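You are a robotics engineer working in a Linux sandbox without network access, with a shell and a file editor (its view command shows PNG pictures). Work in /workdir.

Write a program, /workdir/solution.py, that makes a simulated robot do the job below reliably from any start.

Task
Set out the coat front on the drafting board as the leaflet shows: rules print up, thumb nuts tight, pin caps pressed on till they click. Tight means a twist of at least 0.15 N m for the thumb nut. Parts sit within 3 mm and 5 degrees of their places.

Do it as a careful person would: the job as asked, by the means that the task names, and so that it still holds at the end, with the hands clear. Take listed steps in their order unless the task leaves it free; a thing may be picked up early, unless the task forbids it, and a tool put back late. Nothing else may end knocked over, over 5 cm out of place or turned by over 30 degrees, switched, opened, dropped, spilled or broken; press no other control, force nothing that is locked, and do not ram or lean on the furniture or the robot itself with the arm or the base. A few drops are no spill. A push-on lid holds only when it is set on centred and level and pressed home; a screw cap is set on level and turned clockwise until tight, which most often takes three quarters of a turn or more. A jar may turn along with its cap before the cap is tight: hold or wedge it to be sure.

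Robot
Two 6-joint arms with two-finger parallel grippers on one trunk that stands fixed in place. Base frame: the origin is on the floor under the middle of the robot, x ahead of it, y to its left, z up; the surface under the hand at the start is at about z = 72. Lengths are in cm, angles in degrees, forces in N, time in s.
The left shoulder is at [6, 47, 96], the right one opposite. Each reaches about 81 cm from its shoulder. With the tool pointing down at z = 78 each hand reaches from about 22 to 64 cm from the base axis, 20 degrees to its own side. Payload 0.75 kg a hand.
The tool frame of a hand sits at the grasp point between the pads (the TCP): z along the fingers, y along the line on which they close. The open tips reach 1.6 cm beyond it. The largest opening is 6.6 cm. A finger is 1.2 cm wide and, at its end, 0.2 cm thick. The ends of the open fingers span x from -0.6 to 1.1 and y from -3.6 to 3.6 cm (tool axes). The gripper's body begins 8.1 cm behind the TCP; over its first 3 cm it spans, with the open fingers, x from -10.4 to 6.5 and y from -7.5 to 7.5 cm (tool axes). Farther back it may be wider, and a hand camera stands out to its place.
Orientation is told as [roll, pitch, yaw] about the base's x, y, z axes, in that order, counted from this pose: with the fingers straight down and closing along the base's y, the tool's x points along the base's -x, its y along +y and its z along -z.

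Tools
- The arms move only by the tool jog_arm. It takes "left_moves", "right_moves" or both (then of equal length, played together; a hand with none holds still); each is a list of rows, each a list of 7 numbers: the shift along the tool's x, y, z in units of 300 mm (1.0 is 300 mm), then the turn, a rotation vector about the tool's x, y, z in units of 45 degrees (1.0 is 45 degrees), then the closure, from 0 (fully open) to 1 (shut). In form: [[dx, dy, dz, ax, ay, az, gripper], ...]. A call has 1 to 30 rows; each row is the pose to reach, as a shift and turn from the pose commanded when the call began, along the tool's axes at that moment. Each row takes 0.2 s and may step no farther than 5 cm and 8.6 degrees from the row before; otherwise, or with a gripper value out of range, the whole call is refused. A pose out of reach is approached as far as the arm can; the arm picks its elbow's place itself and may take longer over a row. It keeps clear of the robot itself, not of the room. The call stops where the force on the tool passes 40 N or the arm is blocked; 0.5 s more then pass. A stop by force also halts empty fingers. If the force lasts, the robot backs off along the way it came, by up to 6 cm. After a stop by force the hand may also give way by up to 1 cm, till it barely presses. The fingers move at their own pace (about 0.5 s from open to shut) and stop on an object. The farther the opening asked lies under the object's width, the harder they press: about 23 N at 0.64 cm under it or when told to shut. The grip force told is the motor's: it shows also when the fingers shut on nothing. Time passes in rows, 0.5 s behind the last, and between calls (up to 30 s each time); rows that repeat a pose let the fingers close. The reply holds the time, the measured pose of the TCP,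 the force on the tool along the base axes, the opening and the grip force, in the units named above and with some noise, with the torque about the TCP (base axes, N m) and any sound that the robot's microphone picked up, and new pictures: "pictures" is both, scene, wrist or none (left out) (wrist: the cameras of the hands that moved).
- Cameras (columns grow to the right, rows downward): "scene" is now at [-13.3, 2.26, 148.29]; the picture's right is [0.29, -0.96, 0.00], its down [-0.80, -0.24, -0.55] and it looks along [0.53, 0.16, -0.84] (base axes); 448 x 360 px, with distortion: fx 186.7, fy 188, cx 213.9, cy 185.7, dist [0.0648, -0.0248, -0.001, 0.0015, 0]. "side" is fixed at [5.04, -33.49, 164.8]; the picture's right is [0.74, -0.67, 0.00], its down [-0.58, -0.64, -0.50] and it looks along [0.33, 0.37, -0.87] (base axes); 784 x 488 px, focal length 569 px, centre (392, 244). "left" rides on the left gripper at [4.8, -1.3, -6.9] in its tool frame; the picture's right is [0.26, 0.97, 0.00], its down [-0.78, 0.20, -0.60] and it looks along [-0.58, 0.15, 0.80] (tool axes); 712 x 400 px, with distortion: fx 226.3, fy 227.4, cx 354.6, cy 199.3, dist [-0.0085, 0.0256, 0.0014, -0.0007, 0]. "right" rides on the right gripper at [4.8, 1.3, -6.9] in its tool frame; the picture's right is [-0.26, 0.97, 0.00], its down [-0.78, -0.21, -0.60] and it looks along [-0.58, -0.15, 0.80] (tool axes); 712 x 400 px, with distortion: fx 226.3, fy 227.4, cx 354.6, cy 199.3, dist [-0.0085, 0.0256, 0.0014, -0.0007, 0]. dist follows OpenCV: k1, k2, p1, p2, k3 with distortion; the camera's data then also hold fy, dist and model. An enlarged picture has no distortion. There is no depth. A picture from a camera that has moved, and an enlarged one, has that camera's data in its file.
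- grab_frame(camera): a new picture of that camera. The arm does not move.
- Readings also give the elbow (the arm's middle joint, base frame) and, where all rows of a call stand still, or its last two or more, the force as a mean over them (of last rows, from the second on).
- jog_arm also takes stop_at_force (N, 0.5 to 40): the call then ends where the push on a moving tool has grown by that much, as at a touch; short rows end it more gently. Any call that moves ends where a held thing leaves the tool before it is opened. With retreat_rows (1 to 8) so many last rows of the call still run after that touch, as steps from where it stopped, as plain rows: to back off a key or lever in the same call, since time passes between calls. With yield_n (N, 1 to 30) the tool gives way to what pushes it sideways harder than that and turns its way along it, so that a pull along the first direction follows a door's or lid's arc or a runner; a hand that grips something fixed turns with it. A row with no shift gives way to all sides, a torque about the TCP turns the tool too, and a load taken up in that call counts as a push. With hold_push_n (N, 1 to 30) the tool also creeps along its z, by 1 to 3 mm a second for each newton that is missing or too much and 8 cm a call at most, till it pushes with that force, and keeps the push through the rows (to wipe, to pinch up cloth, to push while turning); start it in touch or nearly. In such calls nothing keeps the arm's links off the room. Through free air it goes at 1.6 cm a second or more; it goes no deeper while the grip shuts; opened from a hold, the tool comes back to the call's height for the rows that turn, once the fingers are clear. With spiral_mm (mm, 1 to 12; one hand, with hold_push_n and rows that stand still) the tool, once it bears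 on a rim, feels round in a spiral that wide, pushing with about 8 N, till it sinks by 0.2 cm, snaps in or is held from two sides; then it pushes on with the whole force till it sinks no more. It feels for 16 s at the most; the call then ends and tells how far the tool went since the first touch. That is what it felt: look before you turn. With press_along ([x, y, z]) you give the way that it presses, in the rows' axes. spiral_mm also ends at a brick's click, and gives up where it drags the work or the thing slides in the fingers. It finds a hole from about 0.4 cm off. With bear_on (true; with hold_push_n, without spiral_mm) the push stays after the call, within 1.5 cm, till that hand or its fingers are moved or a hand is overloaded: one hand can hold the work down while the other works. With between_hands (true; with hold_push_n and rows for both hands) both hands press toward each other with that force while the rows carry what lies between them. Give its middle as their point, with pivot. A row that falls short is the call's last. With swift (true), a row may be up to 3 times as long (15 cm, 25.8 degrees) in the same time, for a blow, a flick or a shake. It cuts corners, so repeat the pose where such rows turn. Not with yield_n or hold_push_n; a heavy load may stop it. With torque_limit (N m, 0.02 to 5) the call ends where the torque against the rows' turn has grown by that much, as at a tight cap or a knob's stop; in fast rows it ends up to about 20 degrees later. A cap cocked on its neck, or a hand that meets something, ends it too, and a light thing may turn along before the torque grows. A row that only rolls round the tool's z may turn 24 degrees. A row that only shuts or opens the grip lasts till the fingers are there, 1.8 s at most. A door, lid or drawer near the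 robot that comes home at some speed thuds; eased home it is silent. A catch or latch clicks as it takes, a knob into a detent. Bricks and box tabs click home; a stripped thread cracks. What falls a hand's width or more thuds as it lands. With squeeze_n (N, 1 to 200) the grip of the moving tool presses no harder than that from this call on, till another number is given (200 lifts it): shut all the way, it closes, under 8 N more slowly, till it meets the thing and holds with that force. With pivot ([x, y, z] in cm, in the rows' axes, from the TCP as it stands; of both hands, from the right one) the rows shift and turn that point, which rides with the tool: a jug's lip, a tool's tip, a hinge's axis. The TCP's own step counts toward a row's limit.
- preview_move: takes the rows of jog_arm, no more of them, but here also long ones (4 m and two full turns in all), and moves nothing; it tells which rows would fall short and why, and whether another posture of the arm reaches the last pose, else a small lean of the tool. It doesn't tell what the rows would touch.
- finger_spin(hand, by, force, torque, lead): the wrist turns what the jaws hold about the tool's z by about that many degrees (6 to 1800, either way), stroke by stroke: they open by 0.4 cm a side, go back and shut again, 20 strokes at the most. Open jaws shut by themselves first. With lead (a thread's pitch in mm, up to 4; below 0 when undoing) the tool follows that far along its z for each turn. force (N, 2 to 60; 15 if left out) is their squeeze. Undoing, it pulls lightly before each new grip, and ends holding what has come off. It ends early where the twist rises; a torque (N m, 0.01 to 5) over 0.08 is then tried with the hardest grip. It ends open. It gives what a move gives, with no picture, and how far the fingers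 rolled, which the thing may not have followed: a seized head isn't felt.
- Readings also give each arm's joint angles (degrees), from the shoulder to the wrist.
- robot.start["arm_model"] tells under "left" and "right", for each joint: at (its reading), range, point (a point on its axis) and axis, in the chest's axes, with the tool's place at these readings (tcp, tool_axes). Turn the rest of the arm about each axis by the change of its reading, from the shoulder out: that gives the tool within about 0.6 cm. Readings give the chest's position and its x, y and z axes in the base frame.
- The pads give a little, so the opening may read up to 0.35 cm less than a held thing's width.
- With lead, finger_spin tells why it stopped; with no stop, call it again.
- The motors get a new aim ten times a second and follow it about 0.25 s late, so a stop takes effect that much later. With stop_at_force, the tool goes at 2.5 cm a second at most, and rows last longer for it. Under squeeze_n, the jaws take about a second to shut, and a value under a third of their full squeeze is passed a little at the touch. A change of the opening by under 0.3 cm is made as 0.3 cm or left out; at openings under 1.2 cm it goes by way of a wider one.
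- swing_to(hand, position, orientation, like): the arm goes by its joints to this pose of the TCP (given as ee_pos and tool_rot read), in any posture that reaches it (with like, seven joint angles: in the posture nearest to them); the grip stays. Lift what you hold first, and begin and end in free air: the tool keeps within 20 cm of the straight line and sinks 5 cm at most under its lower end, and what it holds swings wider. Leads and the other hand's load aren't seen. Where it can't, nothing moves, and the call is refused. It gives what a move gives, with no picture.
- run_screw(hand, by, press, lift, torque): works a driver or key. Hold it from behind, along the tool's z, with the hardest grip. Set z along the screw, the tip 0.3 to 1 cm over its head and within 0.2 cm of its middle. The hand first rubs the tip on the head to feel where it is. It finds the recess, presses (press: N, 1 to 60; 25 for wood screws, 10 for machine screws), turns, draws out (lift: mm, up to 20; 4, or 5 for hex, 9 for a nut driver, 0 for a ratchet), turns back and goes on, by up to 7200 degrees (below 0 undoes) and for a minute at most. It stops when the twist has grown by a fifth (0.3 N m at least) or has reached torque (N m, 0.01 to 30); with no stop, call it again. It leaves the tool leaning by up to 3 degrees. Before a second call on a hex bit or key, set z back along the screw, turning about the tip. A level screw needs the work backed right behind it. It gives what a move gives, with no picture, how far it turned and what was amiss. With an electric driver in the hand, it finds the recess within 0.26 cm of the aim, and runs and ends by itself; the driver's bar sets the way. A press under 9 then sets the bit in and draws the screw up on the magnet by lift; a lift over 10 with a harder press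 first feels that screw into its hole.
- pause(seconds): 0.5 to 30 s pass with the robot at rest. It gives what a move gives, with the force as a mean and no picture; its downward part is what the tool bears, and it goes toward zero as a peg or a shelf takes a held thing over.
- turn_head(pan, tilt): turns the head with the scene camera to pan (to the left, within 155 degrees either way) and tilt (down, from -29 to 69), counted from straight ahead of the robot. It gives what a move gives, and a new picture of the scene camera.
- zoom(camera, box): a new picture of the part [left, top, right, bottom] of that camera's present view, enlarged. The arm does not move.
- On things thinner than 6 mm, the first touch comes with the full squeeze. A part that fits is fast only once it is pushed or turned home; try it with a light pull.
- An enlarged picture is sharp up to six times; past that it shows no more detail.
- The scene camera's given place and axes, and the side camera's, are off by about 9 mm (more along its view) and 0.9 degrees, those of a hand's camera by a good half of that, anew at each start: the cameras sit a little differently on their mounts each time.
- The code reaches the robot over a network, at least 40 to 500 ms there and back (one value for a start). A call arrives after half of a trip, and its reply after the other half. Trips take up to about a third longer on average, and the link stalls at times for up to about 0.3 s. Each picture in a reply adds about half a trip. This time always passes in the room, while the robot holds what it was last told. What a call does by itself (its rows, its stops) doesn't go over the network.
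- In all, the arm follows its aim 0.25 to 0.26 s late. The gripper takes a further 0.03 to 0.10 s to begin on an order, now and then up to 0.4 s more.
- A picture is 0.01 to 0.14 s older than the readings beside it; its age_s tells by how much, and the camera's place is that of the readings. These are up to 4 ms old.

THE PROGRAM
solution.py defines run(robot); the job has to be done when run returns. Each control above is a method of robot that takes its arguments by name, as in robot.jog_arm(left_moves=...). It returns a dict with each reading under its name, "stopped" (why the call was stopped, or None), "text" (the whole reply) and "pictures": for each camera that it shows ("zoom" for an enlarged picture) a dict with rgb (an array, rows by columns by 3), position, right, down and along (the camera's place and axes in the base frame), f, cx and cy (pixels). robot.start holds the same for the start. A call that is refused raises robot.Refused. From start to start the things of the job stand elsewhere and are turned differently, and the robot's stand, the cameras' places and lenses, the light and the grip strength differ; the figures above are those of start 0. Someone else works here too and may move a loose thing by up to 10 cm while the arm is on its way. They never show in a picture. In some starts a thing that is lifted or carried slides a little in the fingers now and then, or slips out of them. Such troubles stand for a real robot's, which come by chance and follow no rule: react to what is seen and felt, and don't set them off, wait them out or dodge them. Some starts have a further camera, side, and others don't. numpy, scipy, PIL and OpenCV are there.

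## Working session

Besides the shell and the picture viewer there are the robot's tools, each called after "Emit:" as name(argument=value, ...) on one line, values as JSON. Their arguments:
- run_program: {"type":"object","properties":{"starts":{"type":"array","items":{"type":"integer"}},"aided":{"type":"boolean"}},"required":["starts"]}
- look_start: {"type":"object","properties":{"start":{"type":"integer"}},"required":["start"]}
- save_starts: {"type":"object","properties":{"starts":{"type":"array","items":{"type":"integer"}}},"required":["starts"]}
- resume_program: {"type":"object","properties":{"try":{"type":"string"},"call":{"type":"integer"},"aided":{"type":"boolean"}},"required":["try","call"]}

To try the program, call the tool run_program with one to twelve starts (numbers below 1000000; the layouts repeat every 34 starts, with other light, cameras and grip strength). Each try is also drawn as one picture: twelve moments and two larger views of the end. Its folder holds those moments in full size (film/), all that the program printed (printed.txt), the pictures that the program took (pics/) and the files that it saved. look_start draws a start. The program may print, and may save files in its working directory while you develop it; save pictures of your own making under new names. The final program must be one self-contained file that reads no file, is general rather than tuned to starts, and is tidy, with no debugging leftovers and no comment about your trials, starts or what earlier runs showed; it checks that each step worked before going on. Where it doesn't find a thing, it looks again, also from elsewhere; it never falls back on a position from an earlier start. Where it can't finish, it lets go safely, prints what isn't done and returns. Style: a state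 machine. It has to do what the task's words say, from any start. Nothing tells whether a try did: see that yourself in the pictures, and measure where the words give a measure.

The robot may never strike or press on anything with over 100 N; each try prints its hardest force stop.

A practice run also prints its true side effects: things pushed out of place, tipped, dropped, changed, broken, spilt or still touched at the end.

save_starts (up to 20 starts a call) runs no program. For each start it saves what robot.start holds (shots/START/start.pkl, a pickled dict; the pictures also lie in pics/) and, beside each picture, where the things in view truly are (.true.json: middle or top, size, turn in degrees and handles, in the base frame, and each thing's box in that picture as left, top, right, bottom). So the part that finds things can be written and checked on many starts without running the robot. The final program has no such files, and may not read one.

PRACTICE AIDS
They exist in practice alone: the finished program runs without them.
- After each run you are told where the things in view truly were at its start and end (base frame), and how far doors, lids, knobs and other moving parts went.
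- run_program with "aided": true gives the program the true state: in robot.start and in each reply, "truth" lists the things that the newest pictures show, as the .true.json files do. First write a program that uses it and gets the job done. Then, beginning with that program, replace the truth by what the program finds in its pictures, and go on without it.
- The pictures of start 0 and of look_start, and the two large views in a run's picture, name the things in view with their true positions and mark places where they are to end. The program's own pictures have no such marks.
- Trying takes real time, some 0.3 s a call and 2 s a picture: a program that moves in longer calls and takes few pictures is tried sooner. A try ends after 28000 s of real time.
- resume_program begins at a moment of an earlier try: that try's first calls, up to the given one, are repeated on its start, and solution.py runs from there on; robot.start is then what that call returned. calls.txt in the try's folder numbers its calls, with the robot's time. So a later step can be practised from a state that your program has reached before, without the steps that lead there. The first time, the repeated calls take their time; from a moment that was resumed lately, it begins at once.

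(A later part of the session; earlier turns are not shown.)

```bash
cd /workdir && for s in 1 10 14 19 2 21 3 33; do echo "-- $s"; grep -B3 -E "SETBACK in (PICK|LOCATE)" runs/032_start$s/out.txt | grep -E "refit|locate|down|shut|SETB" | awk '/SETB/{print p " => " $4,$5,$6,$NF; next}{p=substr($0,1,95)}' | sed 's/  */ /g'; done
```

```text
-- 1
 down [-0.45 0.91 4.48 0.36 0.08 0.18] [ 3.7 -3.7 -3.4] => PICK chest rule LOCATE
219 lapel rule refit 0.94 0.79 [-4.22 5.03 8.05 -0. 0.16 0.14] => PICK lapel rule PLAN
 down [ 2.55 1.6 5.94 0.26 -0.54 0.14] [ 9.5 4.1 -6.5] => PICK thumb nut LOCATE
331 pin cap locate 0.16 1.00 [51.26 36.73 74.73] [ 1.51 13.54 2.97 -4.21 35.97 -176. => LOCATE pin cap CHOOSE
331 pin cap locate 0.16 1.00 [51.26 36.73 74.73] [ 1.51 13.54 2.97 -4.21 35.97 -176. => LOCATE pin cap CHOOSE
-- 10
56 long rule locate 0.22 1.00 [45.39 62.39 70.43] [ -1.7 -5.58 -13.33 -0.04 -1.01 -1.72] => LOCATE long rule CHOOSE
 down [ 0.41 0.19 3.48 0.12 0.12 -0.11] [-1.2 -1.8 -1.3] => PICK waist rule LOCATE
121 thumb nut refit 0.00 1.00 [0. 0. 0. 0. 0. 0.] => PICK thumb nut LOCATE
121 thumb nut refit 0.00 1.00 [0. 0. 0. 0. 0. 0.] => LOCATE thumb nut CHOOSE
-- 14
 down [ 1.75 -1.88 7.18 -0.26 -0.38 -0.36] [-2.1 3.1 -3.8] => PICK chest rule LOCATE
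-- 19
 down [ 1.64 -2.12 3.46 -0.52 -0.57 -0.23] [ 12.9 -17.2 -3.8] => PICK chest rule LOCATE
154 armhole template refit 0.80 0.63 [ 0.32 -0.05 -1.08 0.6 0.9 0.01] => PICK armhole template RECOVER
156 armhole template refit 0.81 0.62 [-0.09 -0.74 -0.91 0.58 1.04 -0.16] => PICK armhole template RECOVER
 down [ 9.03 -2.06 25.24 0.24 -2.68 -0.09] [13.1 -0.9 11.7] => PICK armhole template LOCATE
 down [ 0.99 0.77 6.74 0.24 -0.25 0.36] [14.6 0.5 -2.6] => PICK armhole template LOCATE
180 thumb nut refit 0.03 1.00 [ 4.91 -3.08 3.35 -0.45 -0.19 1.21] => PICK thumb nut LOCATE
182 thumb nut locate 0.00 1.00 [ 44.04 -23.2 72.92] [ 0.96 -0.06 0.33 -0. -0. 0.41] => LOCATE thumb nut CHOOSE
266 pin cap refit 0.08 1.00 [ 0.24 -0.58 0.84 0.33 -0.16 -2.39] => PICK pin cap LOCATE
349 button peg locate 0.47 1.00 [ 32.47 -41.34 72.21] [-10.49 39.23 -6.52 119.86 32.02 129. => LOCATE button peg CHOOSE
-- 2
74 long rule locate 0.22 0.87 [35.85 54.64 72.73] [-60.09 7.41 11.03 -0.19 -0.12 -3.18] => LOCATE long rule CHOOSE
 down [ 1.4 1.23 2.89 0.4 -0.19 0.26] [ 7.9 7.2 -6.1] => PICK pocket rule LOCATE
 down [ 0.68 -1.17 19.27 -0.43 -0.12 0.15] [ 0.5 -1.4 -5.6] => PICK armhole template LOCATE
 down [ 2.03 -1.36 7.13 -0.35 -0.16 0.07] [ 7.4 -13.2 -5.6] => PICK armhole template LOCATE
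 down [ 1.73 -3.54 4.36 -0.98 -0.36 0.08] [ 4.9 -8.2 -5.7] => PICK thumb nut LOCATE
 down [ 3.13 -3.04 9.26 -0.89 -0.57 0.4 ] [ 7.4 -13.3 -6.3] => PICK thumb nut LOCATE
238 button peg refit 0.05 1.00 [ 1.56 -4.79 1.76 0.12 -0.51 0.43] => PICK button peg LOCATE
240 button peg locate 0.03 1.00 [ 29.62 -25.01 72.68] [ 0.65 -0.63 -0.9 0.08 -0.33 2.59] => LOCATE button peg CHOOSE
-- 21
41 long rule locate 0.20 1.00 [45.15 61. 71.82] [ 13.94 -10.67 -0.66 -0.17 -3.15 -2.97] => LOCATE long rule CHOOSE
 down [ 2.07 -2.69 11.25 -0.83 -0.46 -0.2 ] [-0.4 -0.8 -2.9] => PICK waist rule LOCATE
109 thumb nut refit 0.00 1.00 [ 1.06 0.34 -0.07 -0.01 0.02 -2.14] => PICK thumb nut LOCATE
109 thumb nut refit 0.00 1.00 [ 1.06 0.34 -0.07 -0.01 0.02 -2.14] => LOCATE thumb nut CHOOSE
-- 3
58 long rule locate 0.45 0.96 [46.71 59.04 71.74] [23.97 7.86 -0.62 -0. -0.29 -2.11] => LOCATE long rule CHOOSE
 down [0.55 0.68 2.9 0.09 0.13 0. ] [ 2.8 5. -6.3] => PICK pocket rule LOCATE
 down [-0.52 -0.54 4.07 -0.09 -0.2 0.14] [ 7.9 -0.1 -4.4] => PICK lapel rule LOCATE
 down [ 0.24 -2.57 11.36 -0.57 -0.07 0.12] [ 3.5 -5.8 -5.1] => PICK pin cap LOCATE
 down [ 0.24 -2.57 11.36 -0.57 -0.07 0.12] [ 3.5 -5.8 -5.1] => LOCATE button peg CHOOSE
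-- 33
 down [ 0.51 1.65 3.93 0.01 -0.36 0.35] [ 8. 12.2 -3.5] => PICK chest rule LOCATE
```

```bash
cd /workdir && for s in 1 2 27 33; do echo "-- $s"; grep -E "^plan|  INSERT|SETBACK in INSERT" runs/032_start$s/out.txt | grep -B7 "SETBACK in INSERT.*CARRY" | sed 's/  */ /g; s/height/h/' | cut -c1-125; done; grep -h "  INSERT" runs/032_*/out.txt | awk '{for(i=1;i<=NF;i++) if($i=="off") a=$(i-2); k=$2; n[k" "a]++} END{for(k in n) print k,n[k]}' | sort | awk '{printf "%s%s:%s ",($2==0?"\n"$1" ":""),$2,$3}'
```

```text
-- 1
plan left final [ 3.2 -3.45 1. ] tilts [5, 5] hold [-4.04 0. 1.57] sweep 0 [1.2 0.68 0.51 0. ]
 INSERT lapel rule 0 True off 0.13 h 1.19 of 0.85 [1.19 1.04]
 INSERT lapel rule 1 True off 0.20 h 1.07 of 0.85 [1.05 1.07]
 INSERT lapel rule 2 True off 0.14 h 1.17 of 0.85 [0.93 1.17]
 INSERT lapel rule 3 True off 0.11 h 1.19 of 0.85 [1.19 1.1 ]
 INSERT lapel rule 4 True off 0.13 h 1.21 of 0.85 [1.21 1.12]
 INSERT lapel rule 5 True off 0.26 h 1.23 of 0.85 [1.23 1.08]
!! SETBACK in INSERT lapel rule -> CARRY
-- 2
plan left final [ 0.5 -6.5 0. ] tilts [0, 0] hold [-1.48 0. 1.55] sweep 0 [1.07 0.52 0.55 0. ]
 INSERT long rule 0 True off 0.05 h 3.22 of 1.35 [3.22 2.9 2.36 1.69]
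 INSERT long rule 1 True off 0.05 h 3.18 of 1.35 [3.18 2.86 2.33 1.66]
 INSERT long rule 2 True off 0.12 h 3.20 of 1.35 [3.2 2.9 2.38 1.73]
 INSERT long rule 3 True off 0.27 h 2.99 of 1.35 [2.99 2.73 2.28 1.73]
 INSERT long rule 4 True off 0.17 h 3.27 of 1.35 [3.27 2.94 2.38 1.68]
 INSERT long rule 5 True off 0.19 h 3.11 of 1.35 [3.11 2.86 2.43 1.9 ]
!! SETBACK in INSERT long rule -> CARRY
--
plan right final [2.1 0. 0.5] tilts [25, 25] hold [-7.51 0. 1.78] sweep 0 [4.65 1.91 2.74 0. ]
 INSERT chest rule 0 True off 0.41 h 0.32 of 0.85 [0.13 0.32]
 INSERT chest rule 1 True off 0.33 h 0.69 of 0.85 [0.11 0.69]
 INSERT chest rule 2 True off 0.48 h 2.14 of 0.85 [2.14 1.13]
 INSERT chest rule 3 True off 0.43 h 1.11 of 0.85 [0.05 1.11]
 INSERT chest rule 4 True off 0.16 h 1.14 of 0.85 [0.03 1.14]
 INSERT chest rule 5 True off 3.70 h 1.03 of 0.85 [0.14 1.03]
!! SETBACK in INSERT chest rule -> CARRY
-- 27
plan left final [ 3.2 -3.45 1. ] tilts [5, 5] hold [-4.04 0. 1.57] sweep 0 [1.65 1.15 0.5 0. ]
 INSERT lapel rule 0 True off 0.32 h 0.89 of 0.85 [0.75 0.89]
 INSERT lapel rule 1 True off 0.10 h 1.17 of 0.85 [1.17 1.09]
 INSERT lapel rule 2 True off 0.12 h 1.19 of 0.85 [1.19 1.08]
 INSERT lapel rule 3 True off 0.10 h 1.07 of 0.85 [1.07 1. ]
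 INSERT lapel rule 4 True off 0.07 h 1.05 of 0.85 [1.05 1.03]
 INSERT lapel rule 5 True off 0.10 h 1.17 of 0.85 [1.17 1.09]
!! SETBACK in INSERT lapel rule -> CARRY
-- 33
plan left final [2.1 0. 0.5] tilts [20, 20] hold [ 7.37 -0. 1.76] sweep 0 [3.76 1.47 2.29 0. ]
 INSERT chest rule 0 True off 0.12 h 1.62 of 0.85 [1.62 0.37]
 INSERT chest rule 1 True off 0.38 h 0.06 of 0.85 [ 0.06 -0.19]
 INSERT chest rule 2 True off 0.22 h 1.56 of 0.85 [1.56 0.56]
 INSERT chest rule 3 True off 0.21 h 0.93 of 0.85 [0.93 0.07]
 INSERT chest rule 4 True off 0.42 h 0.80 of 0.85 [0.8 0.08]
 INSERT chest rule 5 True off 0.38 h 1.43 of 0.85 [0.84 1.43]
!! SETBACK in INSERT chest rule -> CARRY
--
plan left final [7.8 6.5 1. ] tilts [30, 30] hold [-1.02 -3.34 1.79] sweep 0 [3.46 1.94 1.52 0. ]
 INSERT armhole template 0 True off 0.23 h 1.37 of 0.85 [0. 1.37]
 INSERT armhole template 1 True off 1.95 h 5.54 of 0.85 [5.54 5.03]
 INSERT armhole template 2 True off 1.46 h 5.60 of 0.85 [5.6 5.18]
 INSERT armhole template 3 True off 0.32 h 5.53 of 0.85 [5.43 5.53]
 INSERT armhole template 4 True off 0.33 h 5.60 of 0.85 [5.47 5.6 ]
 INSERT armhole template 5 True off 0.22 h 3.50 of 0.85 [3.41 3.5 ]
!! SETBACK in INSERT armhole template -> CARRY

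armhole 0:12 1:5 2:1 3:1 4:1 5:1 
button 0:18 1:2 
chest 0:13 1:5 2:4 3:3 4:3 5:2 
lapel 0:13 1:3 2:3 3:2 4:2 5:2 
long 0:25 1:4 2:3 3:1 4:1 5:1 
pin 0:45 1:6 2:2 
pocket 0:11 1:1 2:1 
thumb 0:45 1:8 2:3 3:1 
top 0:12 1:3 2:1 
waist 0:11 1:2 2:1 3:1 4:1 5:1 
```

```bash
cd /workdir && wc -l src/*.py && cat src/80_job.py
```

```text
   184 src/10_geometry.py
   135 src/20_view.py
   116 src/30_board.py
   305 src/40_arm.py
    76 src/45_setup.py
   333 src/50_parts.py
   109 src/60_scene.py
   121 src/70_plan.py
   587 src/80_job.py
    88 src/debug.py
  2054 total


# ----------------------------------------------------------------------------
# The two hands at work: getting about, finding parts, and fitting them
# ----------------------------------------------------------------------------

SURE = 0.68  # the quality of a fit from which on a part counts as found
TRAY_TOP = 74.5  # nothing on a tray but its parts stands higher
PITCH = 0.1 / (2 * np.pi)  # how far a nut sinks for each radian
TWIST = 0.18  # N m at which a nut counts as tight


class Hands:
    """One arm works at a time, the other waits out of the way."""

    def __init__(self, robot, board):
        self.board = board
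        self.arms = [Arm(robot, name, board) for name in ('left', 'right')]
        self.arm = None
        self.random = np.random.default_rng(0)

    @property
    def clicked(self):
        return any(arm.clicked for arm in self.arms)

    def listen_anew(self):
        for arm in self.arms:
            arm.clicked = False

    def rest_pose(self, arm):
        return pose(tool_down(0), (30, 50 * arm.side, 100))

    def park(self):
        if self.arm:
            self.travel(self.arm, self.rest_pose(self.arm))
            self.arm.swing(self.arm.told)
        self.arm = None

    def travel(self, arm, goal, **options):
        """Takes a hand up, across and down to a pose, no higher than it has to go."""
        if arm is not self.arm:
            self.park()
            self.arm = arm
            arm.wait()
        terrain, points = Terrain(self.board, without=arm.load), [finger_points(arm.opening, PLAY), BODY]
        if arm.load:
            points.append(apply(inv(arm.hold), arm.load.shape.hull))
        path = np.array([arm.calibration.modelled(q) for q in [arm.q] + arm.route(arm.q, arm.calibration.joints(goal), 1.5)])
        level = (path[:, 2, 3] + 1.2 - terrain.gap(terrain.unknown, carry(path, np.vstack(points)))).max()
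        arm.move(*[raised(T, level - T[2, 3]) for T in (arm.tool, goal) if T[2, 3] < level - 0.3], goal, **options)

    def view_of(self, point, distance, lengthwise=None, slant=0.0):
        """A look at a point from about slant off the vertical, with the picture's long side along the heading
        lengthwise; None if it is out of reach. No two looks are quite alike."""
        yaw, tilt = grid(np.arange(0, 360, 15), np.arange(-30, 51, 10)).T * DEG
        R, whim = tool_down(yaw, tilt), self.random.uniform(0, 0.4, len(yaw))

        def candidates(arm):
            sight = R @ [-0.3, 0.08 * arm.side, 0.95]
            cost = whim + 4 * (np.arccos(-sight[:, 2]) - slant) ** 2 + (0 if lengthwise is None else 4 * np.cos(yaw - lengthwise) ** 2)
            T = poses(R, point - R @ arm.mount[:3, 3] - distance * sight)
            return T, cost + 0.15 * np.abs(arm.calibration.postures(T)[0][:, 5] - arm.q[5])

        arm, T = easiest(self.arms, Terrain(self.board), candidates, finger_points(FULL_OPENING), self.arm)
        if arm is None:
            return None
        if arm.closure and arm is self.arm:
            arm.move(raised(arm.tool, 2.5))
        arm.set_opening(FULL_OPENING)
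        self.travel(arm, T, dwell=1, pictures='wrist')
        return arm.look()

    def study(self, shape, T):
        """A look at a part from where its pose shows best."""
        if isinstance(shape, Plate):
            return self.view_of(shape.middle_of(T), 17.5, heading(T[:2, 0]))
        return self.view_of(shape.middle_of(T), 14, slant=25 * DEG)

    def examine(self, view, shape, fit):
        """A round part's fit made sure of in an enlarged picture, in whichever attitude suits it best."""
        middle = shape.middle_of(fit.T)
        close = self.arm.enlarge(view, middle, 2.4)
        fits = [shape.fit(close, T, shape.doubt(T, 0.3, 0.8, 3), (14, 7, 4, 2)) for T in (fit.T, shape.flipped(fit.T))]
        if max(fits).merit < 0.85 or abs(fit.T[2, 2]) < 0.95:
            fits += shape.attitudes(close, middle, (18, 9, 4, 2), 0.5)
        best = max(fits, key=shape.support)
        log(keep(close, 'examine', best), shape.name, 'examine %.2f -> %.2f' % (fit.merit, best.merit), middle, 'lean %.0f' % (np.arccos(np.clip(best.T[2, 2], -1, 1)) / DEG))  #D
        return best

    def scan(self, view, point, shapes):
        """Adds the parts that a view shows around a point to the known things."""
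        things = self.board.things
        for shape in shapes:
            ground = (BOARD_Z + 0.3 if self.board.under(point) else TABLE_Z + 0.8) + 0.7 * isinstance(shape, Plate)
            for fit in shape.detect(view, np.r_[point[:2], ground], 20):
                known = [thing for thing in things if thing.covers(shape.middle_of(fit.T), 0.7)
                         and (thing.shape is shape or fit.merit < 0.8 or isinstance(shape, Plate))]
                rivals = [thing for thing in known if thing.shape is shape and not thing.place and thing.quality < SURE]
                if fit.merit < 0.4 or fit.in_sight < 0.6 or (len(known) > len(rivals) and (fit.merit < 0.8 or any(t.shape is shape for t in known))):
                    continue
                if isinstance(shape, Round):
                    fit = self.examine(view, shape, fit)
                quality = fit.merit * min(1.0, fit.in_sight + 0.15)
                log('  scan', shape.name, '%.2f %.2f' % (fit.merit, fit.in_sight), shape.middle_of(fit.T))  #D
                if quality > max([0.55] + [thing.quality for thing in rivals]):
                    things[:] = [thing for thing in things if thing not in rivals] + [Thing(shape, at_rest(shape, fit.T), quality)]

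    def refit(self, view, shape, T, prior, reaches=(8, 4, 2), either_way=False):
        """The pose of a part near T; that of a round one from an enlarged picture, and if asked, either way up."""
        fit = shape.best_fit(view, T, prior, 8, reaches)
        if isinstance(shape, Round) and fit.merit > 0.15:
            view = self.arm.enlarge(view, shape.middle_of(fit.T), shape.height / 2 + 1.0 + 0.4 * either_way)
            moved = view.tool @ inv(self.arm.tool)
            fit = max(shape.fit(view, moved @ start, prior, reaches, moved @ T) for start, reaches in ((fit.T, (10, 5, 3, 2)), (T, (24, 12, 6, 3, 2))))
            if either_way:
                other = shape.flipped(fit.T)
                fit = max(fit, shape.fit(view, other, shape.doubt(other, 0.3, 0.3, 3), (10, 5, 3, 2)), key=shape.support)
            fit.T = inv(moved) @ fit.T
        log(keep(view, 'refit', fit), shape.name, 'refit %.2f %.2f' % (fit.merit, fit.in_sight), tw(twist_between(T, fit.T)))  #D
        return fit

    def check_hold(self):
        """Finds how the part sits in the fingers, between which it can only slide and swivel; False if it isn't seen."""
        arm, shape = self.arm, self.arm.load.shape
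        view = arm.look()
        T = arm.held
        lever = twists_about(apply(view.tool, [PAD, 0, TIP - 0.3]), view.tool[:3, :3], T[:3, 3])
        spread = lever @ np.diag([0.3, 0.12, 0.25, 1.2 * DEG, 4 * DEG, 1.2 * DEG]) ** 2 @ lever.T
        if isinstance(shape, Round):
            spread[3:, 3:] += np.outer(T[:3, 2], T[:3, 2]) * (12 * DEG) ** 2
        fit = self.refit(view, shape, T, np.linalg.inv(spread))
        log('   board', view.board_fit.seen, view.board_fit.agreeing, tw(twist_between(self.board.T, view.board_fit.T)))  #D
        if fit.merit > 0.4:
            arm.hold = inv(fit.T) @ view.tool
        return fit.merit > 0.4

    def lower(self, target, heights, free_above):
        """Takes the held part down through heights above target, keeping it in line, until it is held up."""
        arm, bias = self.arm, np.zeros(6)
        for height in heights:
            goal = raised(target, height)
            free = height > free_above
            for attempt in range(10 if free else 2):
                arm.move(nudged(goal, bias) @ arm.hold, pace=1.0, touching=not free)
                miss = apply(arm.held, arm.load.shape.holes) - apply(goal, arm.load.shape.holes)
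                off, lag = np.linalg.norm(miss[:, :2], axis=1).max(), (arm.tool[2, 3] - (goal @ arm.hold)[2, 3])
                log('    z %.2f' % height, miss.mean(0) * 10, 'off %.2f' % (off * 10), arm.force, arm.reply.get('heard') or '')  #D
                if (off < 0.06 + 0.007 * attempt and abs(lag) < 0.15) if free else (off < 0.13 or lag > 0.3):
                    break
                if not free:
                    bias = np.clip(bias + 0.5 * twist_between(arm.held, goal) * [1, 1, 0, 0, 0, 1], -0.3, 0.3)
            if not free and lag > 0.42:
                break
        arm.move(raised(nudged(target, bias) @ arm.hold, arm.tool[2, 3] - (target @ arm.hold)[2, 3] - 0.1), pace=1.0, touching=True, pictures='wrist')

    def loosen(self):
        arm = self.arm
        arm.load.T, width, arm.load = arm.held, arm.load.shape.width, None
        arm.grip(width + PLAY)

    def withdraw(self):
        self.arm.move(raised(self.arm.tool, 2.5), pace=2.0, touching=True)

    def put_down(self, target):
        self.lower(target, [0.4, 0.1, -0.15], 0.3)
        self.loosen()
        self.withdraw()

    def reach_down(self, grasp):
        """Lowers the open fingers around a part by small steps; gives how far above grasp they have come to rest."""
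        arm, tip = self.arm, apply(grasp, [PAD, 0, TIP])
        top = 0.5 if self.board.under(tip) else max(0.5, TRAY_TOP - tip[2])
        arm.move(raised(grasp, top), pace=1.5)
        arm.settle(raised(grasp, top), 0.12, 1.0, 4)
        for height in np.linspace(top, 0, int(top / 0.36) + 2)[1:]:
            for attempt in range(1 if height else 3):
                arm.move(raised(grasp, height), pace=1.0, touching=True)
                miss = arm.tool[:3, 3] - raised(grasp, height)[:3, 3]
                if np.linalg.norm(miss) < 0.14:
                    break
            if miss[2] > (0.33 if height else 0.18):
                arm.move(raised(arm.tool, 0.08), pace=1.0, touching=True)
                break
        log('  down', tw(twist_between(grasp, arm.tool)), arm.force)  #D
        return arm.tool[2, 3] - grasp[2, 3]

    def take(self, thing, grasp):
        """Shuts the fingers, which stand around a thing at the pose grasp; False if they don't find it."""
        arm = self.arm
        arm.grip(0)
        log('  shut', tw(twist_between(grasp, arm.tool)), arm.force, arm.opening, arm.reply[arm.name + '_grasp_force'])  #D
        if abs(arm.opening - thing.shape.width + 0.15) < 0.3:
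            arm.load, arm.hold = thing, inv(thing.T) @ grasp
        else:
            arm.grip(thing.shape.width + PLAY)
        return arm.load is not None

    def turn_about(self, axis, hold, start, end, **options):
        """Swings the hand about the z of axis from one angle to another, sinking as a nut's thread does."""
        angles = np.linspace(start, end, int(abs(end - start) / (7.3 * DEG)) + 2)[1:]
        self.arm.follow([self.arm.calibration.joints(axis @ flat(0, 0, angle * PITCH, angle) @ hold) for angle in angles], **options)

    def stroke(self, nut, hold, sweep):
        """Turns the held nut clockwise and lets go of it; gives the angle turned, and whether the nut resisted."""
        arm, resisted = self.arm, False
        try:
            self.turn_about(nut, hold, 0, -sweep, touching=True, torque_limit=TWIST)
        except Resistance:
            resisted = True
        angle = -wrap(heading((inv(nut) @ arm.tool @ inv(hold))[:2, 0]) + sweep / 2) + sweep / 2
        log('  stroke %.0f of %.0f' % (angle / DEG, sweep / DEG), resisted, (inv(nut) @ arm.held)[:3, 3] * 10, arm.force, arm.reply[arm.name + '_ft_torque'], arm.opening, arm.reply.get('heard') or '')  #D
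        self.loosen()
        return angle, resisted

    def screw(self, nut, down_to):
        """Turns a nut on its stud stroke by stroke, watching it sink, till it is down to a height or goes no farther.
        Gives its height then, and whether it has withstood the twist."""
        arm, _, hold, target, _, sweep = nut.place.move
        height = lowest = nut.T[2, 3] - nut.place.T[2, 3]
        if not arm.load:
            arm.set_opening(NUT.width + PLAY)
            self.travel(arm, raised(self.board.T @ target, height + 2) @ hold, dwell=1, pictures='wrist')
            arm.look()
            arm.settle(raised(self.board.T @ target, height + 2) @ hold, 0.15, 1.0, 2)
        unseen, due, idle, refusals = 0, 300 * DEG, 0, 0
        while True:
            T = raised(self.board.T @ target, height)
            if not arm.load:
                nut.T = T
                arm.settle(T @ hold, 0.12, 1.0, 3)
                if not self.take(nut, T @ hold):
                    break
            angle, resisted = self.stroke(raised(T, -0.15 * (height > 0.5)), hold, min(sweep, max(height, 0) / PITCH + 70 * DEG))
            refusals, unseen = (refusals + 1) * resisted, unseen + angle
            nut.T, height = T @ flat(0, 0, -angle * PITCH, -angle), max(height - angle * PITCH, 0)
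            if resisted or unseen > due or height <= down_to:
                fit = self.refit(arm.look(), NUT, nut.T, NUT.doubt(nut.T, 0.15, 0.3, 1.5))
                if fit.merit > 0.5:
                    height = fit.T[2, 3] - nut.place.T[2, 3]
                lowest, idle = (height, 0) if height < lowest - 0.03 else (lowest, idle + unseen)
                unseen, due = 0, np.clip((height - max(down_to, 0)) / PITCH, 120 * DEG, (300 if idle else 900) * DEG)
                log('  sunk to %.2f mm, idle %.0f, merit %.2f' % (height * 10, idle / DEG, fit.merit))  #D
            if height <= down_to or refusals == 2 or idle > 3 * np.pi:
                break
            self.turn_about(raised(self.board.T @ target, height + angle * PITCH), hold, -angle, 0)
        nut.T = raised(self.board.T @ target, height)
        self.withdraw()
        arm.swing(arm.told)
        return height, height < 0.3 and (refusals == 2 or idle > 3 * np.pi)

    def press(self, cap):
        """Presses on a cap with the shut fingers, harder and harder till it clicks."""
        top = apply(cap.place.T, UP * (CAP.height + 0.1))
        yaw, tilt = grid(np.arange(0, 360, 10), np.arange(-30, 56, 5)).T * DEG
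        R, whim = tool_down(yaw, tilt), self.random.uniform(0, 0.2, len(yaw))
        corners = np.c_[PAD + FINGER[-1, 1] * np.clip(tilt / (8 * DEG), -1, 1), 0 * tilt, TIP + 0 * tilt]
        T = poses(R, top - np.einsum('nij,nj->ni', R, corners))
        arm, T = easiest(self.arms, Terrain(self.board, without=cap), lambda arm: (T, whim), finger_points(0), self.arm, shoulder_limit=67.5)
        if arm is None:
            return
        arm.set_opening(0)
        self.travel(arm, raised(T, 1.0), dwell=1, pictures='wrist')
        arm.look()
        arm.settle(raised(T, 0.4), 0.1, 1.0)
        arm.move(raised(T, -0.1), pace=1.0, touching=True)
< truncated lines 278-290 >
...state does one step, checks it, and names the next state
# ----------------------------------------------------------------------------

State = Enum('State', 'PREPARE CHOOSE SEARCH LOCATE PLAN PICK CARRY SET_DOWN INSERT CHECK RUN_DOWN TIGHTEN PRESS '
                      'RECOVER FINISH REPORT END')
PATIENCE = 16  # setbacks at one place before giving up


class Job:
    def __init__(self, robot):
        self.robot, self.things = robot, []
        self.board = Board(self.things)
        self.hands = Hands(robot, self.board)
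        self.places, self.place, self.thing, self.move = [], None, None, None
        self.misses, self.lost_at = [], None
        self.setbacks, self.mishaps_in_a_row = Counter(), 0
        self.state = State.PREPARE

    @property
    def arm(self):
        return self.hands.arm

    def run(self):
        while self.state is not State.END:
            trace_state(self)  #D
            try:
                self.state, self.mishaps_in_a_row = getattr(self, self.state.name.lower())(), 0
            except (Mishap, self.robot.Refused) as trouble:
                log('!! MISHAP', trouble)  #D
                self.mishaps_in_a_row += 1
                if self.state is not State.FINISH:
                    self.state = self.setback(State.RECOVER)
                elif self.mishaps_in_a_row > 3:
                    self.state = State.REPORT

    def setback(self, state):
        """Counts a setback and goes on with state, unless there have been too many."""
        log('!! SETBACK in', self.state.name, self.place and self.place.shape.name, '->', state.name)  #D
        self.setbacks[self.place] += 1
        return state if self.setbacks[self.place] < PATIENCE else State.FINISH

    def prepare(self):
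        """Finds the board, and calibrates both arms against it."""
        for arm in self.hands.arms:
            arm.swing(self.hands.rest_pose(arm))
        if self.board.T is None and not find_board(self.robot, self.board):
            return State.FINISH
        for arm in self.hands.arms:
            calibrated = calibrate(arm)
            arm.move(raised(arm.tool, 8), self.hands.rest_pose(arm))
            if not calibrated:
                return self.setback(State.PREPARE)
        self.places = leaflet(self.board)
        self.place = self.places[0]
        return State.SEARCH

    def loose(self, shape):
        return [thing for thing in self.things if thing.shape is shape and not thing.place]

    def missing(self):
        lacking = Counter(place.shape for place in self.places)
        lacking.subtract(thing.shape for thing in self.things if thing.quality >= SURE)
        return [shape for shape, count in lacking.items() if count > 0]

    def lookouts(self):
        """Points to look at, from how far, and along which heading: first where a part was lost, then all over."""
        x, y = self.board.T[:2, 3]
        first = [(x, y + step, 23, 0.0) for step in (25, 37, -25, -37, -49, 48)]
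        closer = [(x + dx, y + dy, 19, None) for dx, dy in grid([-13, 0, 13], np.arange(-54, 55, 12))]
        if self.lost_at is None:
            return first + sorted(closer, key=lambda spot: abs(spot[1] - y + 36))
        around = [(*self.lost_at[:2], 20, lengthwise) for lengthwise in (0.0, np.pi / 2)]
        return around + sorted(first + closer, key=lambda spot: np.linalg.norm(self.lost_at[:2] - spot[:2]))

    def search(self):
        """Looks over the table till every part is found."""
        for x, y, distance, lengthwise in self.lookouts():
            if not self.missing():
                break
            point = np.array([x, y, BOARD_Z])
            view = self.hands.view_of(point, distance, lengthwise)
            if view:
                log(keep(view, 'search'), 'search', point, [shape.name for shape in self.missing()])  #D
                self.hands.scan(view, point, self.missing())
        self.lost_at = None
        if self.loose(self.place.shape):
            return State.CHOOSE
        self.setbacks[self.place] += PATIENCE // 2
        return self.setback(State.SEARCH)

    def lose(self, thing):
        self.things.remove(thing)
        self.lost_at = thing.middle

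    def choose(self):
        """Picks the next place and a part for it. All nuts are run down before any is tightened."""
        waiting = [place for place in self.places if not place.done]
        if not waiting:
            return State.FINISH
        place = min((place for place in waiting if place.shape is waiting[0].shape), key=lambda place: place.snug)
        if place is not self.place:
            self.place, self.misses = place, []
            self.hands.listen_anew()
        if place.snug:
            self.thing = next(thing for thing in self.things if thing.place is place)
            return State.TIGHTEN
        if not self.loose(place.shape) or (self.lost_at is not None and self.missing()):
            return State.SEARCH

        def reluctance(thing):
            stands_high = thing.middle[2] > BOARD_Z + 0.6
            return np.linalg.norm(thing.middle - place.T[:3, 3]) + 50 * (thing.quality < SURE) - 25 * stands_high

        self.thing, self.lost_at = min(self.loose(place.shape), key=reluctance), None
        return State.LOCATE if isinstance(place.shape, Plate) or self.thing.quality < 0.85 else State.PLAN

    def locate(self):
        """Takes a close look at the part."""
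        thing, shape = self.thing, self.thing.shape
        view = self.hands.study(shape, thing.T)
        if not view:
            return State.PLAN
        fit = shape.best_fit(view, thing.T, shape.doubt(thing.T, 0.5, 0.7, 3), 8, (10, 5, 3, 2))
        if isinstance(shape, Round):
            fit = self.hands.examine(view, shape, fit)
        elif shape.straight:
            fit = shape.slid(view, fit)
        log(keep(view, 'locate', fit), shape.name, 'locate %.2f %.2f' % (fit.merit, fit.in_sight), fit.T[:3, 3], tw(twist_between(thing.T, fit.T)))  #D
        if fit.merit < 0.55:
            self.lose(thing)
            self.hands.scan(view, thing.middle, [shape])
            return self.setback(State.CHOOSE)
        thing.T, thing.quality = at_rest(shape, fit.T), 1.0
        return State.PLAN

    def plan(self):
        """Decides on the part's next move, unless it is at its place already."""
        if self.place.move and self.place.holds(self.thing.T):
            self.thing.place = self.place
            return self.fastening()
        self.move = first_move(self.hands.arms, self.board, self.thing, self.place, self.misses)
        if self.move: log('plan', self.move.arm.name, 'final' if self.move.final else 'transfer', self.move.target[:3, 3], 'tilts', [lean(T @ self.move.hold) for T in (self.move.source, self.move.target)], 'hold', self.move.hold[:3, 3], 'sweep', round(self.move.sweep / DEG), np.array(first_move.note))  #D
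        if not self.move:
            self.setbacks[self.place] += PATIENCE // 4
            return self.setback(State.LOCATE)
        return State.PICK

    def pick(self):
        """Looks at the part once more from just above it, and takes it."""
        thing, shape, (arm, source, hold, *_) = self.thing, self.thing.shape, self.move
        grasp = source @ hold
        back = UP - grasp[:3, 2]
        arm.set_opening(shape.width + PLAY + 0.6)
        self.hands.travel(arm, shifted(grasp, 3.2 * back / np.linalg.norm(back)), dwell=1, pictures='wrist')
        prior = shape.doubt(thing.T, 0.35, 0.25, 2 if abs(thing.T[2, 2]) > 0.99 else 5)
        fit = self.hands.refit(arm.look(), shape, thing.T, prior, (12, 6, 3, 2), either_way=True)
        if fit.merit < 0.45:
            return self.missed(grasp, State.LOCATE)
        thing.T, marks = at_rest(shape, fit.T), np.vstack([shape.middle, shape.holes])
        if np.linalg.norm(apply(thing.T, marks) - apply(source, marks), axis=1).max() > 0.8:
            return self.setback(State.PLAN)
        source = spun(thing.T, source) if isinstance(shape, Round) else thing.T
        grasp, self.move = source @ hold, self.move._replace(source=source)
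        arm.set_opening(shape.width + PLAY)
        short = self.hands.reach_down(grasp)
        taken = short < shape.leeway and self.hands.take(thing, raised(grasp, short))
        self.hands.withdraw()
        return State.CARRY if taken else self.missed(grasp, State.LOCATE)

    def missed(self, grasp, state):
        self.misses.append(grasp)
        return self.setback(state)

    def target(self):
        """Where the held part is to go; a round one is turned so that the hand comes there as planned."""
        T = self.board.T @ self.move.target
        return spun(T, T @ self.move.hold @ inv(self.arm.hold)) if isinstance(self.thing.shape, Round) else T

    def turn_back(self):
        """Makes the place where the held part came from its target."""
        self.move = self.move._replace(target=inv(self.board.T) @ self.move.source, final=False)

    def carry(self):
        """Brings the part over its target, and sees how it sits in the fingers."""
        height = self.place.entry + 1.0 if self.move.final else 1.5
        self.hands.travel(self.arm, raised(self.target(), height) @ self.arm.hold, dwell=1, pictures='wrist')
        seen = self.hands.check_hold()
        if not self.move.final:
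            return State.SET_DOWN
        if seen:
            return State.INSERT
        self.turn_back()
        return self.missed(self.move.source @ self.move.hold, State.CARRY)

    def set_down(self):
        """Puts the part down where it can be taken with another hold."""
        target = self.target()
        self.hands.put_down(target)
        self.thing.T = target
        return self.setback(State.LOCATE if self.misses or abs(target[2, 2]) < 0.9 else State.PLAN)

    def insert(self):
        """Lowers the part onto its pins or into its hole, and lets go of it when it is seen to be there."""
        arm, place, shape = self.arm, self.place, self.thing.shape
        for attempt in range(6):
            arm.settle(raised(self.target(), place.entry + 0.35) @ arm.hold, 0.15, 0.7, 2)
            arm.wait(pictures='wrist')
            self.hands.check_hold()
            self.hands.lower(self.target(), np.r_[place.entry + 0.2, np.arange(place.entry - 0.1, -0.4, -0.3)], place.entry + 0.1)
            seen = self.hands.check_hold()
            miss = apply(arm.held, shape.holes) - apply(self.target(), shape.holes)
            off, height = np.linalg.norm(miss[:, :2], axis=1).max(), miss[:, 2].max()
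            log('  INSERT', shape.name, attempt, seen, 'off %.2f height %.2f of %.2f' % (off, height, place.caught), miss[:, 2])  #D
            if seen and off < (0.13 if shape is NUT else 0.3) and height < place.caught or shape is CAP and self.hands.clicked:
                break
            arm.move(raised(arm.tool, place.entry + 0.6 - miss[:, 2].min()), pace=1.0, touching=True)
        else:
            self.turn_back()
            return self.missed(self.move.source @ self.move.hold, State.CARRY)
        self.thing.place, self.thing.T, place.move = place, arm.held, self.move
        if shape is NUT:
            return State.RUN_DOWN
        self.hands.loosen()
        self.hands.withdraw()
        self.thing.T = self.board.T @ self.move.target
        return State.PRESS if shape is CAP else State.CHECK

    def fastening(self):
        """The state that follows when the part is at its place."""
        if self.place.shape is NUT:
            return State.TIGHTEN if self.place.snug else State.RUN_DOWN
        self.place.done = self.place.shape is not CAP
        return State.CHOOSE if self.place.done else State.PRESS

    def check(self):
        """Looks whether the part, which the hand has left, is at its place."""
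        place, thing, shape = self.place, self.thing, self.thing.shape
        view = self.hands.study(shape, thing.T)
        if not view or shape is NUT and thing.T[2, 3] < place.T[2, 3] + 0.45:
            return self.fastening()
        fit = self.hands.refit(view, shape, thing.T, shape.doubt(thing.T, 0.15, 0.3, 1.5), either_way=True)
        log('CHECK', shape.name, '%.2f' % fit.merit, ((apply(fit.T, shape.holes) - apply(thing.T, shape.holes)) * 10).ravel())  #D
        if fit.merit > 0.5 and place.holds(fit.T):
            return self.fastening()
        thing.place = None
        return self.setback(State.LOCATE)

    def run_down(self):
        """Screws the nut on till it nearly touches the rule."""
        height, self.place.done = self.hands.screw(self.thing, 0.15)
        self.place.snug = height < 0.3
        if self.place.snug:
            return State.CHOOSE
        if height < 0.5:
            return self.setback(State.RUN_DOWN)
        self.thing.place, self.move = None, self.place.move._replace(source=self.thing.T)
        return self.setback(State.PICK)

    def tighten(self):
        _, self.place.done = self.hands.screw(self.thing, -np.inf)
        return State.CHOOSE if self.place.done else self.setback(State.TIGHTEN)

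    def press(self):
        if not self.hands.clicked:
            self.hands.press(self.thing)
        self.place.done = self.hands.clicked
        return State.CHOOSE if self.place.done else self.setback(State.CHECK)

    def recover(self):
        """After a mishap: lets go of a part that is stuck or gone, backs off, and takes up the work again."""
        arm, thing = self.arm, self.thing
        if not self.places:
            return State.PREPARE
        if arm.load and (thing.place or self.mishaps_in_a_row > 1 or arm.opening < thing.shape.width - 1.0
                         or np.linalg.norm(arm.held[:3, 3] - self.move.source[:3, 3]) < 1.5):
            self.hands.loosen()
            if not thing.place:
                self.lose(thing)
        arm.move(raised(arm.tool, 4), pace=2.0, touching=True)
        arm.swing(arm.told)
        if arm.load:
            return State.CARRY
        return State.CHECK if thing and thing.place is self.place else State.CHOOSE

    def finish(self):
        """Puts back what is still in the hand, and takes the hands clear."""
        arm = self.arm
        if arm and arm.load and not self.thing.place and self.mishaps_in_a_row < 2:
            self.turn_back()
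            self.hands.travel(arm, raised(self.target(), 1.5) @ arm.hold)
            self.hands.put_down(self.target())
        if arm and arm.load:
            self.hands.loosen()
        self.hands.park()
        return State.REPORT

    def report(self):
        undone = Counter(place.shape.name for place in self.places if not place.done)
        if not self.places:
            print('Nothing is done: the drafting board could not be made out.')
        elif undone:
            print('Not done:', ', '.join(f'{count} x {name}' for name, count in undone.items()))
        else:
            print('The coat front is set out.')
        return State.END


def run(robot):
    return debug_run(robot)  #D
    Job(robot).run()
```

```bash
cd /workdir && cat src/70_plan.py
```

```text
# ----------------------------------------------------------------------------
# Planning: which arm takes a part how, and where it puts it down on the way
# ----------------------------------------------------------------------------

PLAY = 1.3  # how much wider than a part the fingers open around it
Move = namedtuple('Move', 'arm source hold target final sweep')  # the target is in the board's frame


def effort(arm, terrain, T, fingers, floor=-np.inf, shoulder_limit=69.0):
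    """How awkward each of many tool poses is; inf where the arm can't take it or would touch something."""
    q, span = arm.calibration.postures(T)
    cost = ((np.arccos(np.clip(-T[:, 2, 2], -1, 1)) / (28 * DEG)) ** 2 + np.exp(np.minimum(span - 59.3, 9) / 0.8)
            + np.exp((q[:, 1] / DEG - shoulder_limit + 1.5) / 1.5) + (q[:, 3] / (70 * DEG)) ** 2
            + (q[:, 5] / (160 * DEG)) ** 6 + np.exp((20 - q[:, 4] / DEG) / 5) + np.exp((q[:, 4] / DEG - 116) / 4))
    cost[~comfortable(q, span, 60.1, shoulder_limit)] = np.inf
    floor, open_to_it = np.broadcast_to(floor, len(T)), np.flatnonzero(np.isfinite(cost))
    for rows in np.array_split(open_to_it, len(open_to_it) // 3000 + 1):
        tips, body = carry(T[rows], fingers), carry(T[rows], BODY)
        room = terrain.gap(terrain.roomy, body)
        free = (terrain.gap(terrain.narrow, tips) > -0.15) & (tips[..., 2].min(1) > floor[rows] - 0.15) & (room > 0.3)
        free &= (apply(inv(arm.calibration.base()), body)[..., ::2] > np.add(STAND, 0.8)).any(2).all(1)
        cost[rows] += (np.where(free, 0, np.inf) + 1.2 * np.clip(-terrain.gap(terrain.wide, tips), 0, 0.8)
                       + np.clip(2.5 - room, 0, 2) + 0.4 * np.clip(-terrain.gap(terrain.unknown, body), 0, 5))
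    return cost


def hold_efforts(arm, terrain, shape, stations):
    """The effort of each hold of a part at each of its stations, by station, hold and spin."""
    upward = np.einsum('ni,csij->ncsj', stations[:, 2, :3], shape.holds[..., :3, :3])
    n, c, s = np.nonzero((upward[..., 2] < -0.5) & (np.abs(upward[..., 1]) < (0.5 if isinstance(shape, Plate) else 0.12)))
    floor = carry(stations, shape.hull)[..., 2].min(1)
    cost = np.full(upward.shape[:3], np.inf)
    cost[n, c, s] = effort(arm, terrain, stations[n] @ shape.holds[c, s], finger_points(shape.width - 0.1, PLAY), floor[n])
    return cost


def strokes(cost):
    """For a nut on its stud, by hold and spin: the effort and the length of the best stroke that begins there."""
    worst = np.maximum.accumulate([np.roll(cost, -k, -1) for k in range(19)])[3:]
    sweeps = np.arange(3, 19) * 10 * DEG
    total = worst + 1.5 / sweeps[:, None, None]
    return total.min(0), sweeps[total.argmin(0)]


def resting_spots(board, terrain, shape):
    """Poses on the board, between the arms, where a part can be put down; and what speaks against each."""
    if isinstance(shape, Plate):
        turns, count = rot(2, np.arange(0, 180 if shape.straight else 360, 15) * DEG), 240
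    else:
        turns, count = np.array([np.eye(3)] + [rot(2, yaw) @ rot(1, np.pi / 2) for yaw in np.arange(12) * 30 * DEG]), 30
    cells = grid(np.arange(-15, 15.1, 1.5), np.arange(-10, 10.1, 1.25), [0])
    centres = apply(board.T, cells)
    may_roll_off = (shape is PEG) & ((np.abs(cells[:, 0]) > -POCKET) | (np.abs(cells[:, 1]) > SIDE))
    centres = centres[np.argsort(np.hypot(centres[:, 0] - 6, np.abs(centres[:, 1]) + 47) + 20 * may_roll_off)]
    keep_off = terrain.widened(0.8)
    for hole in terrain.cells(apply(board.T, np.c_[BUTTONHOLES, [0, 0]])):
        cv2.circle(keep_off, hole[::-1].tolist(), 4, BOARD_Z + 3, -1)
    directions, spots, costs = circle((0, 0), 1, 8), [], []
    for R in board.T[:3, :3] @ turns:
        outline = (shape.surface[::7] - shape.middle) @ R.T
        footprints = centres[:, None] + outline
        level = terrain.heights(keep_off, footprints).max(1)
        bears = terrain.heights(terrain.exact, footprints) > level[:, None] - 0.05
        extents = outline[:, :2] @ directions.T
        stable = (np.where(bears[..., None], extents, 0).max(1) > 0.6 * extents.max(0)).all(1)
        stable &= (level > BOARD_Z - 0.1) & (level < BOARD_Z + 1.1) if isinstance(shape, Plate) else bears.all(1) & (level == BOARD_Z)
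        lying = R[2, 2] < 0.5
        for k in np.flatnonzero(stable)[:count // len(turns) if isinstance(shape, Plate) else count // (1 + 2 * lying)]:
            T = pose(R, centres[k] - R @ shape.middle)
            spots.append(raised(T, level[k] - apply(T, shape.hull)[:, 2].min()))
            costs.append(3.0 + 2.0 * lying)
    return np.reshape(spots, (-1, 4, 4)), np.array(costs)


def first_move(arms, board, thing, place, misses):
    """The first move on the cheapest way of a part to its place, or None; misses are grasps that have failed."""
    shape, terrain = thing.shape, Terrain(board, without=thing)
    source = thing.T
    if isinstance(shape, Round) and abs(source[2, 2]) < 0.97:
        source = spun(source, pose(rot(2, heading(source[:2, 2])) @ rot(1, np.arccos(source[2, 2]))))
    stations, first_spot = np.array([source] + place.poses), 1 + len(place.poses)
    cost = np.array([hold_efforts(arm, terrain, shape, stations) for arm in arms])
    sweeps = np.zeros(cost[:, 1].shape)
    if shape is NUT:
        cost[:, 1], sweeps = zip(*map(strokes, cost[:, 1]))
    grasps, tips = source @ shape.holds, grid([PAD], np.array([-0.5, 0.5]) * (shape.width + PLAY), [TIP])
    for miss in misses:
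        apart = carry(grasps, tips)[..., None, :] - apply(miss, tips)
        cost[:, 0] += (np.exp(-(((grasps - miss) * [3, 3, 3, 0.4]) ** 2).sum((-1, -2)))
                       + np.exp(-(apart ** 2).sum(-1) / 1.5).sum((-1, -2)) / 2)
    to_go = np.r_[np.inf, np.zeros(len(place.poses))]
    best = cost.min(-1) + shape.hold_costs / 2
    if (best[:, :1] + best[:, 1:]).min() > 4:
        spots, spot_costs = resting_spots(board, terrain, shape)
        stations, to_go = np.concatenate([stations, spots]), np.r_[to_go, np.full(len(spots), np.inf)]
        cost = np.concatenate([cost, [hold_efforts(arm, terrain, shape, spots) for arm in arms]], 1)
        best = cost.min(-1) + shape.hold_costs / 2
        for _ in range(2):
            onward = (best + to_go[:, None]).min(1, keepdims=True)
            to_go[first_spot:] = spot_costs + (best[:, first_spot:] + onward).min((0, 2))
    total = best[:, :1] + best + to_go[:, None]
    if not np.isfinite(total.min()):
        return None
    a, n, c = np.unravel_index(total.argmin(), total.shape)
    take, put = cost[a, 0, c].argmin(), cost[a, n, c].argmin()
    first_move.note = (total.min(), best[a, 0, c], best[a, n, c], to_go[n])  #D
    return Move(arms[a], source @ flat(0, 0, 0, SPINS[take]), shape.holds[c, 0],
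                inv(board.T) @ stations[n] @ flat(0, 0, 0, SPINS[put]), n < first_spot, sweeps[a][c, put])


def easiest(arms, terrain, candidates, fingers, favourite=None, **limits):
    """The arm and tool pose of least effort; candidates gives each arm's poses and what speaks against them."""
    options = []
    for arm in arms:
        T, cost = candidates(arm)
        cost = cost + effort(arm, terrain, T, fingers, **limits) + 0.7 * (arm is not favourite)
        options.append((cost.min(), arm, T[cost.argmin()]))
    cost, arm, T = min(options, key=lambda option: option[0])
    return (arm, T) if np.isfinite(cost) else (None, None)
```

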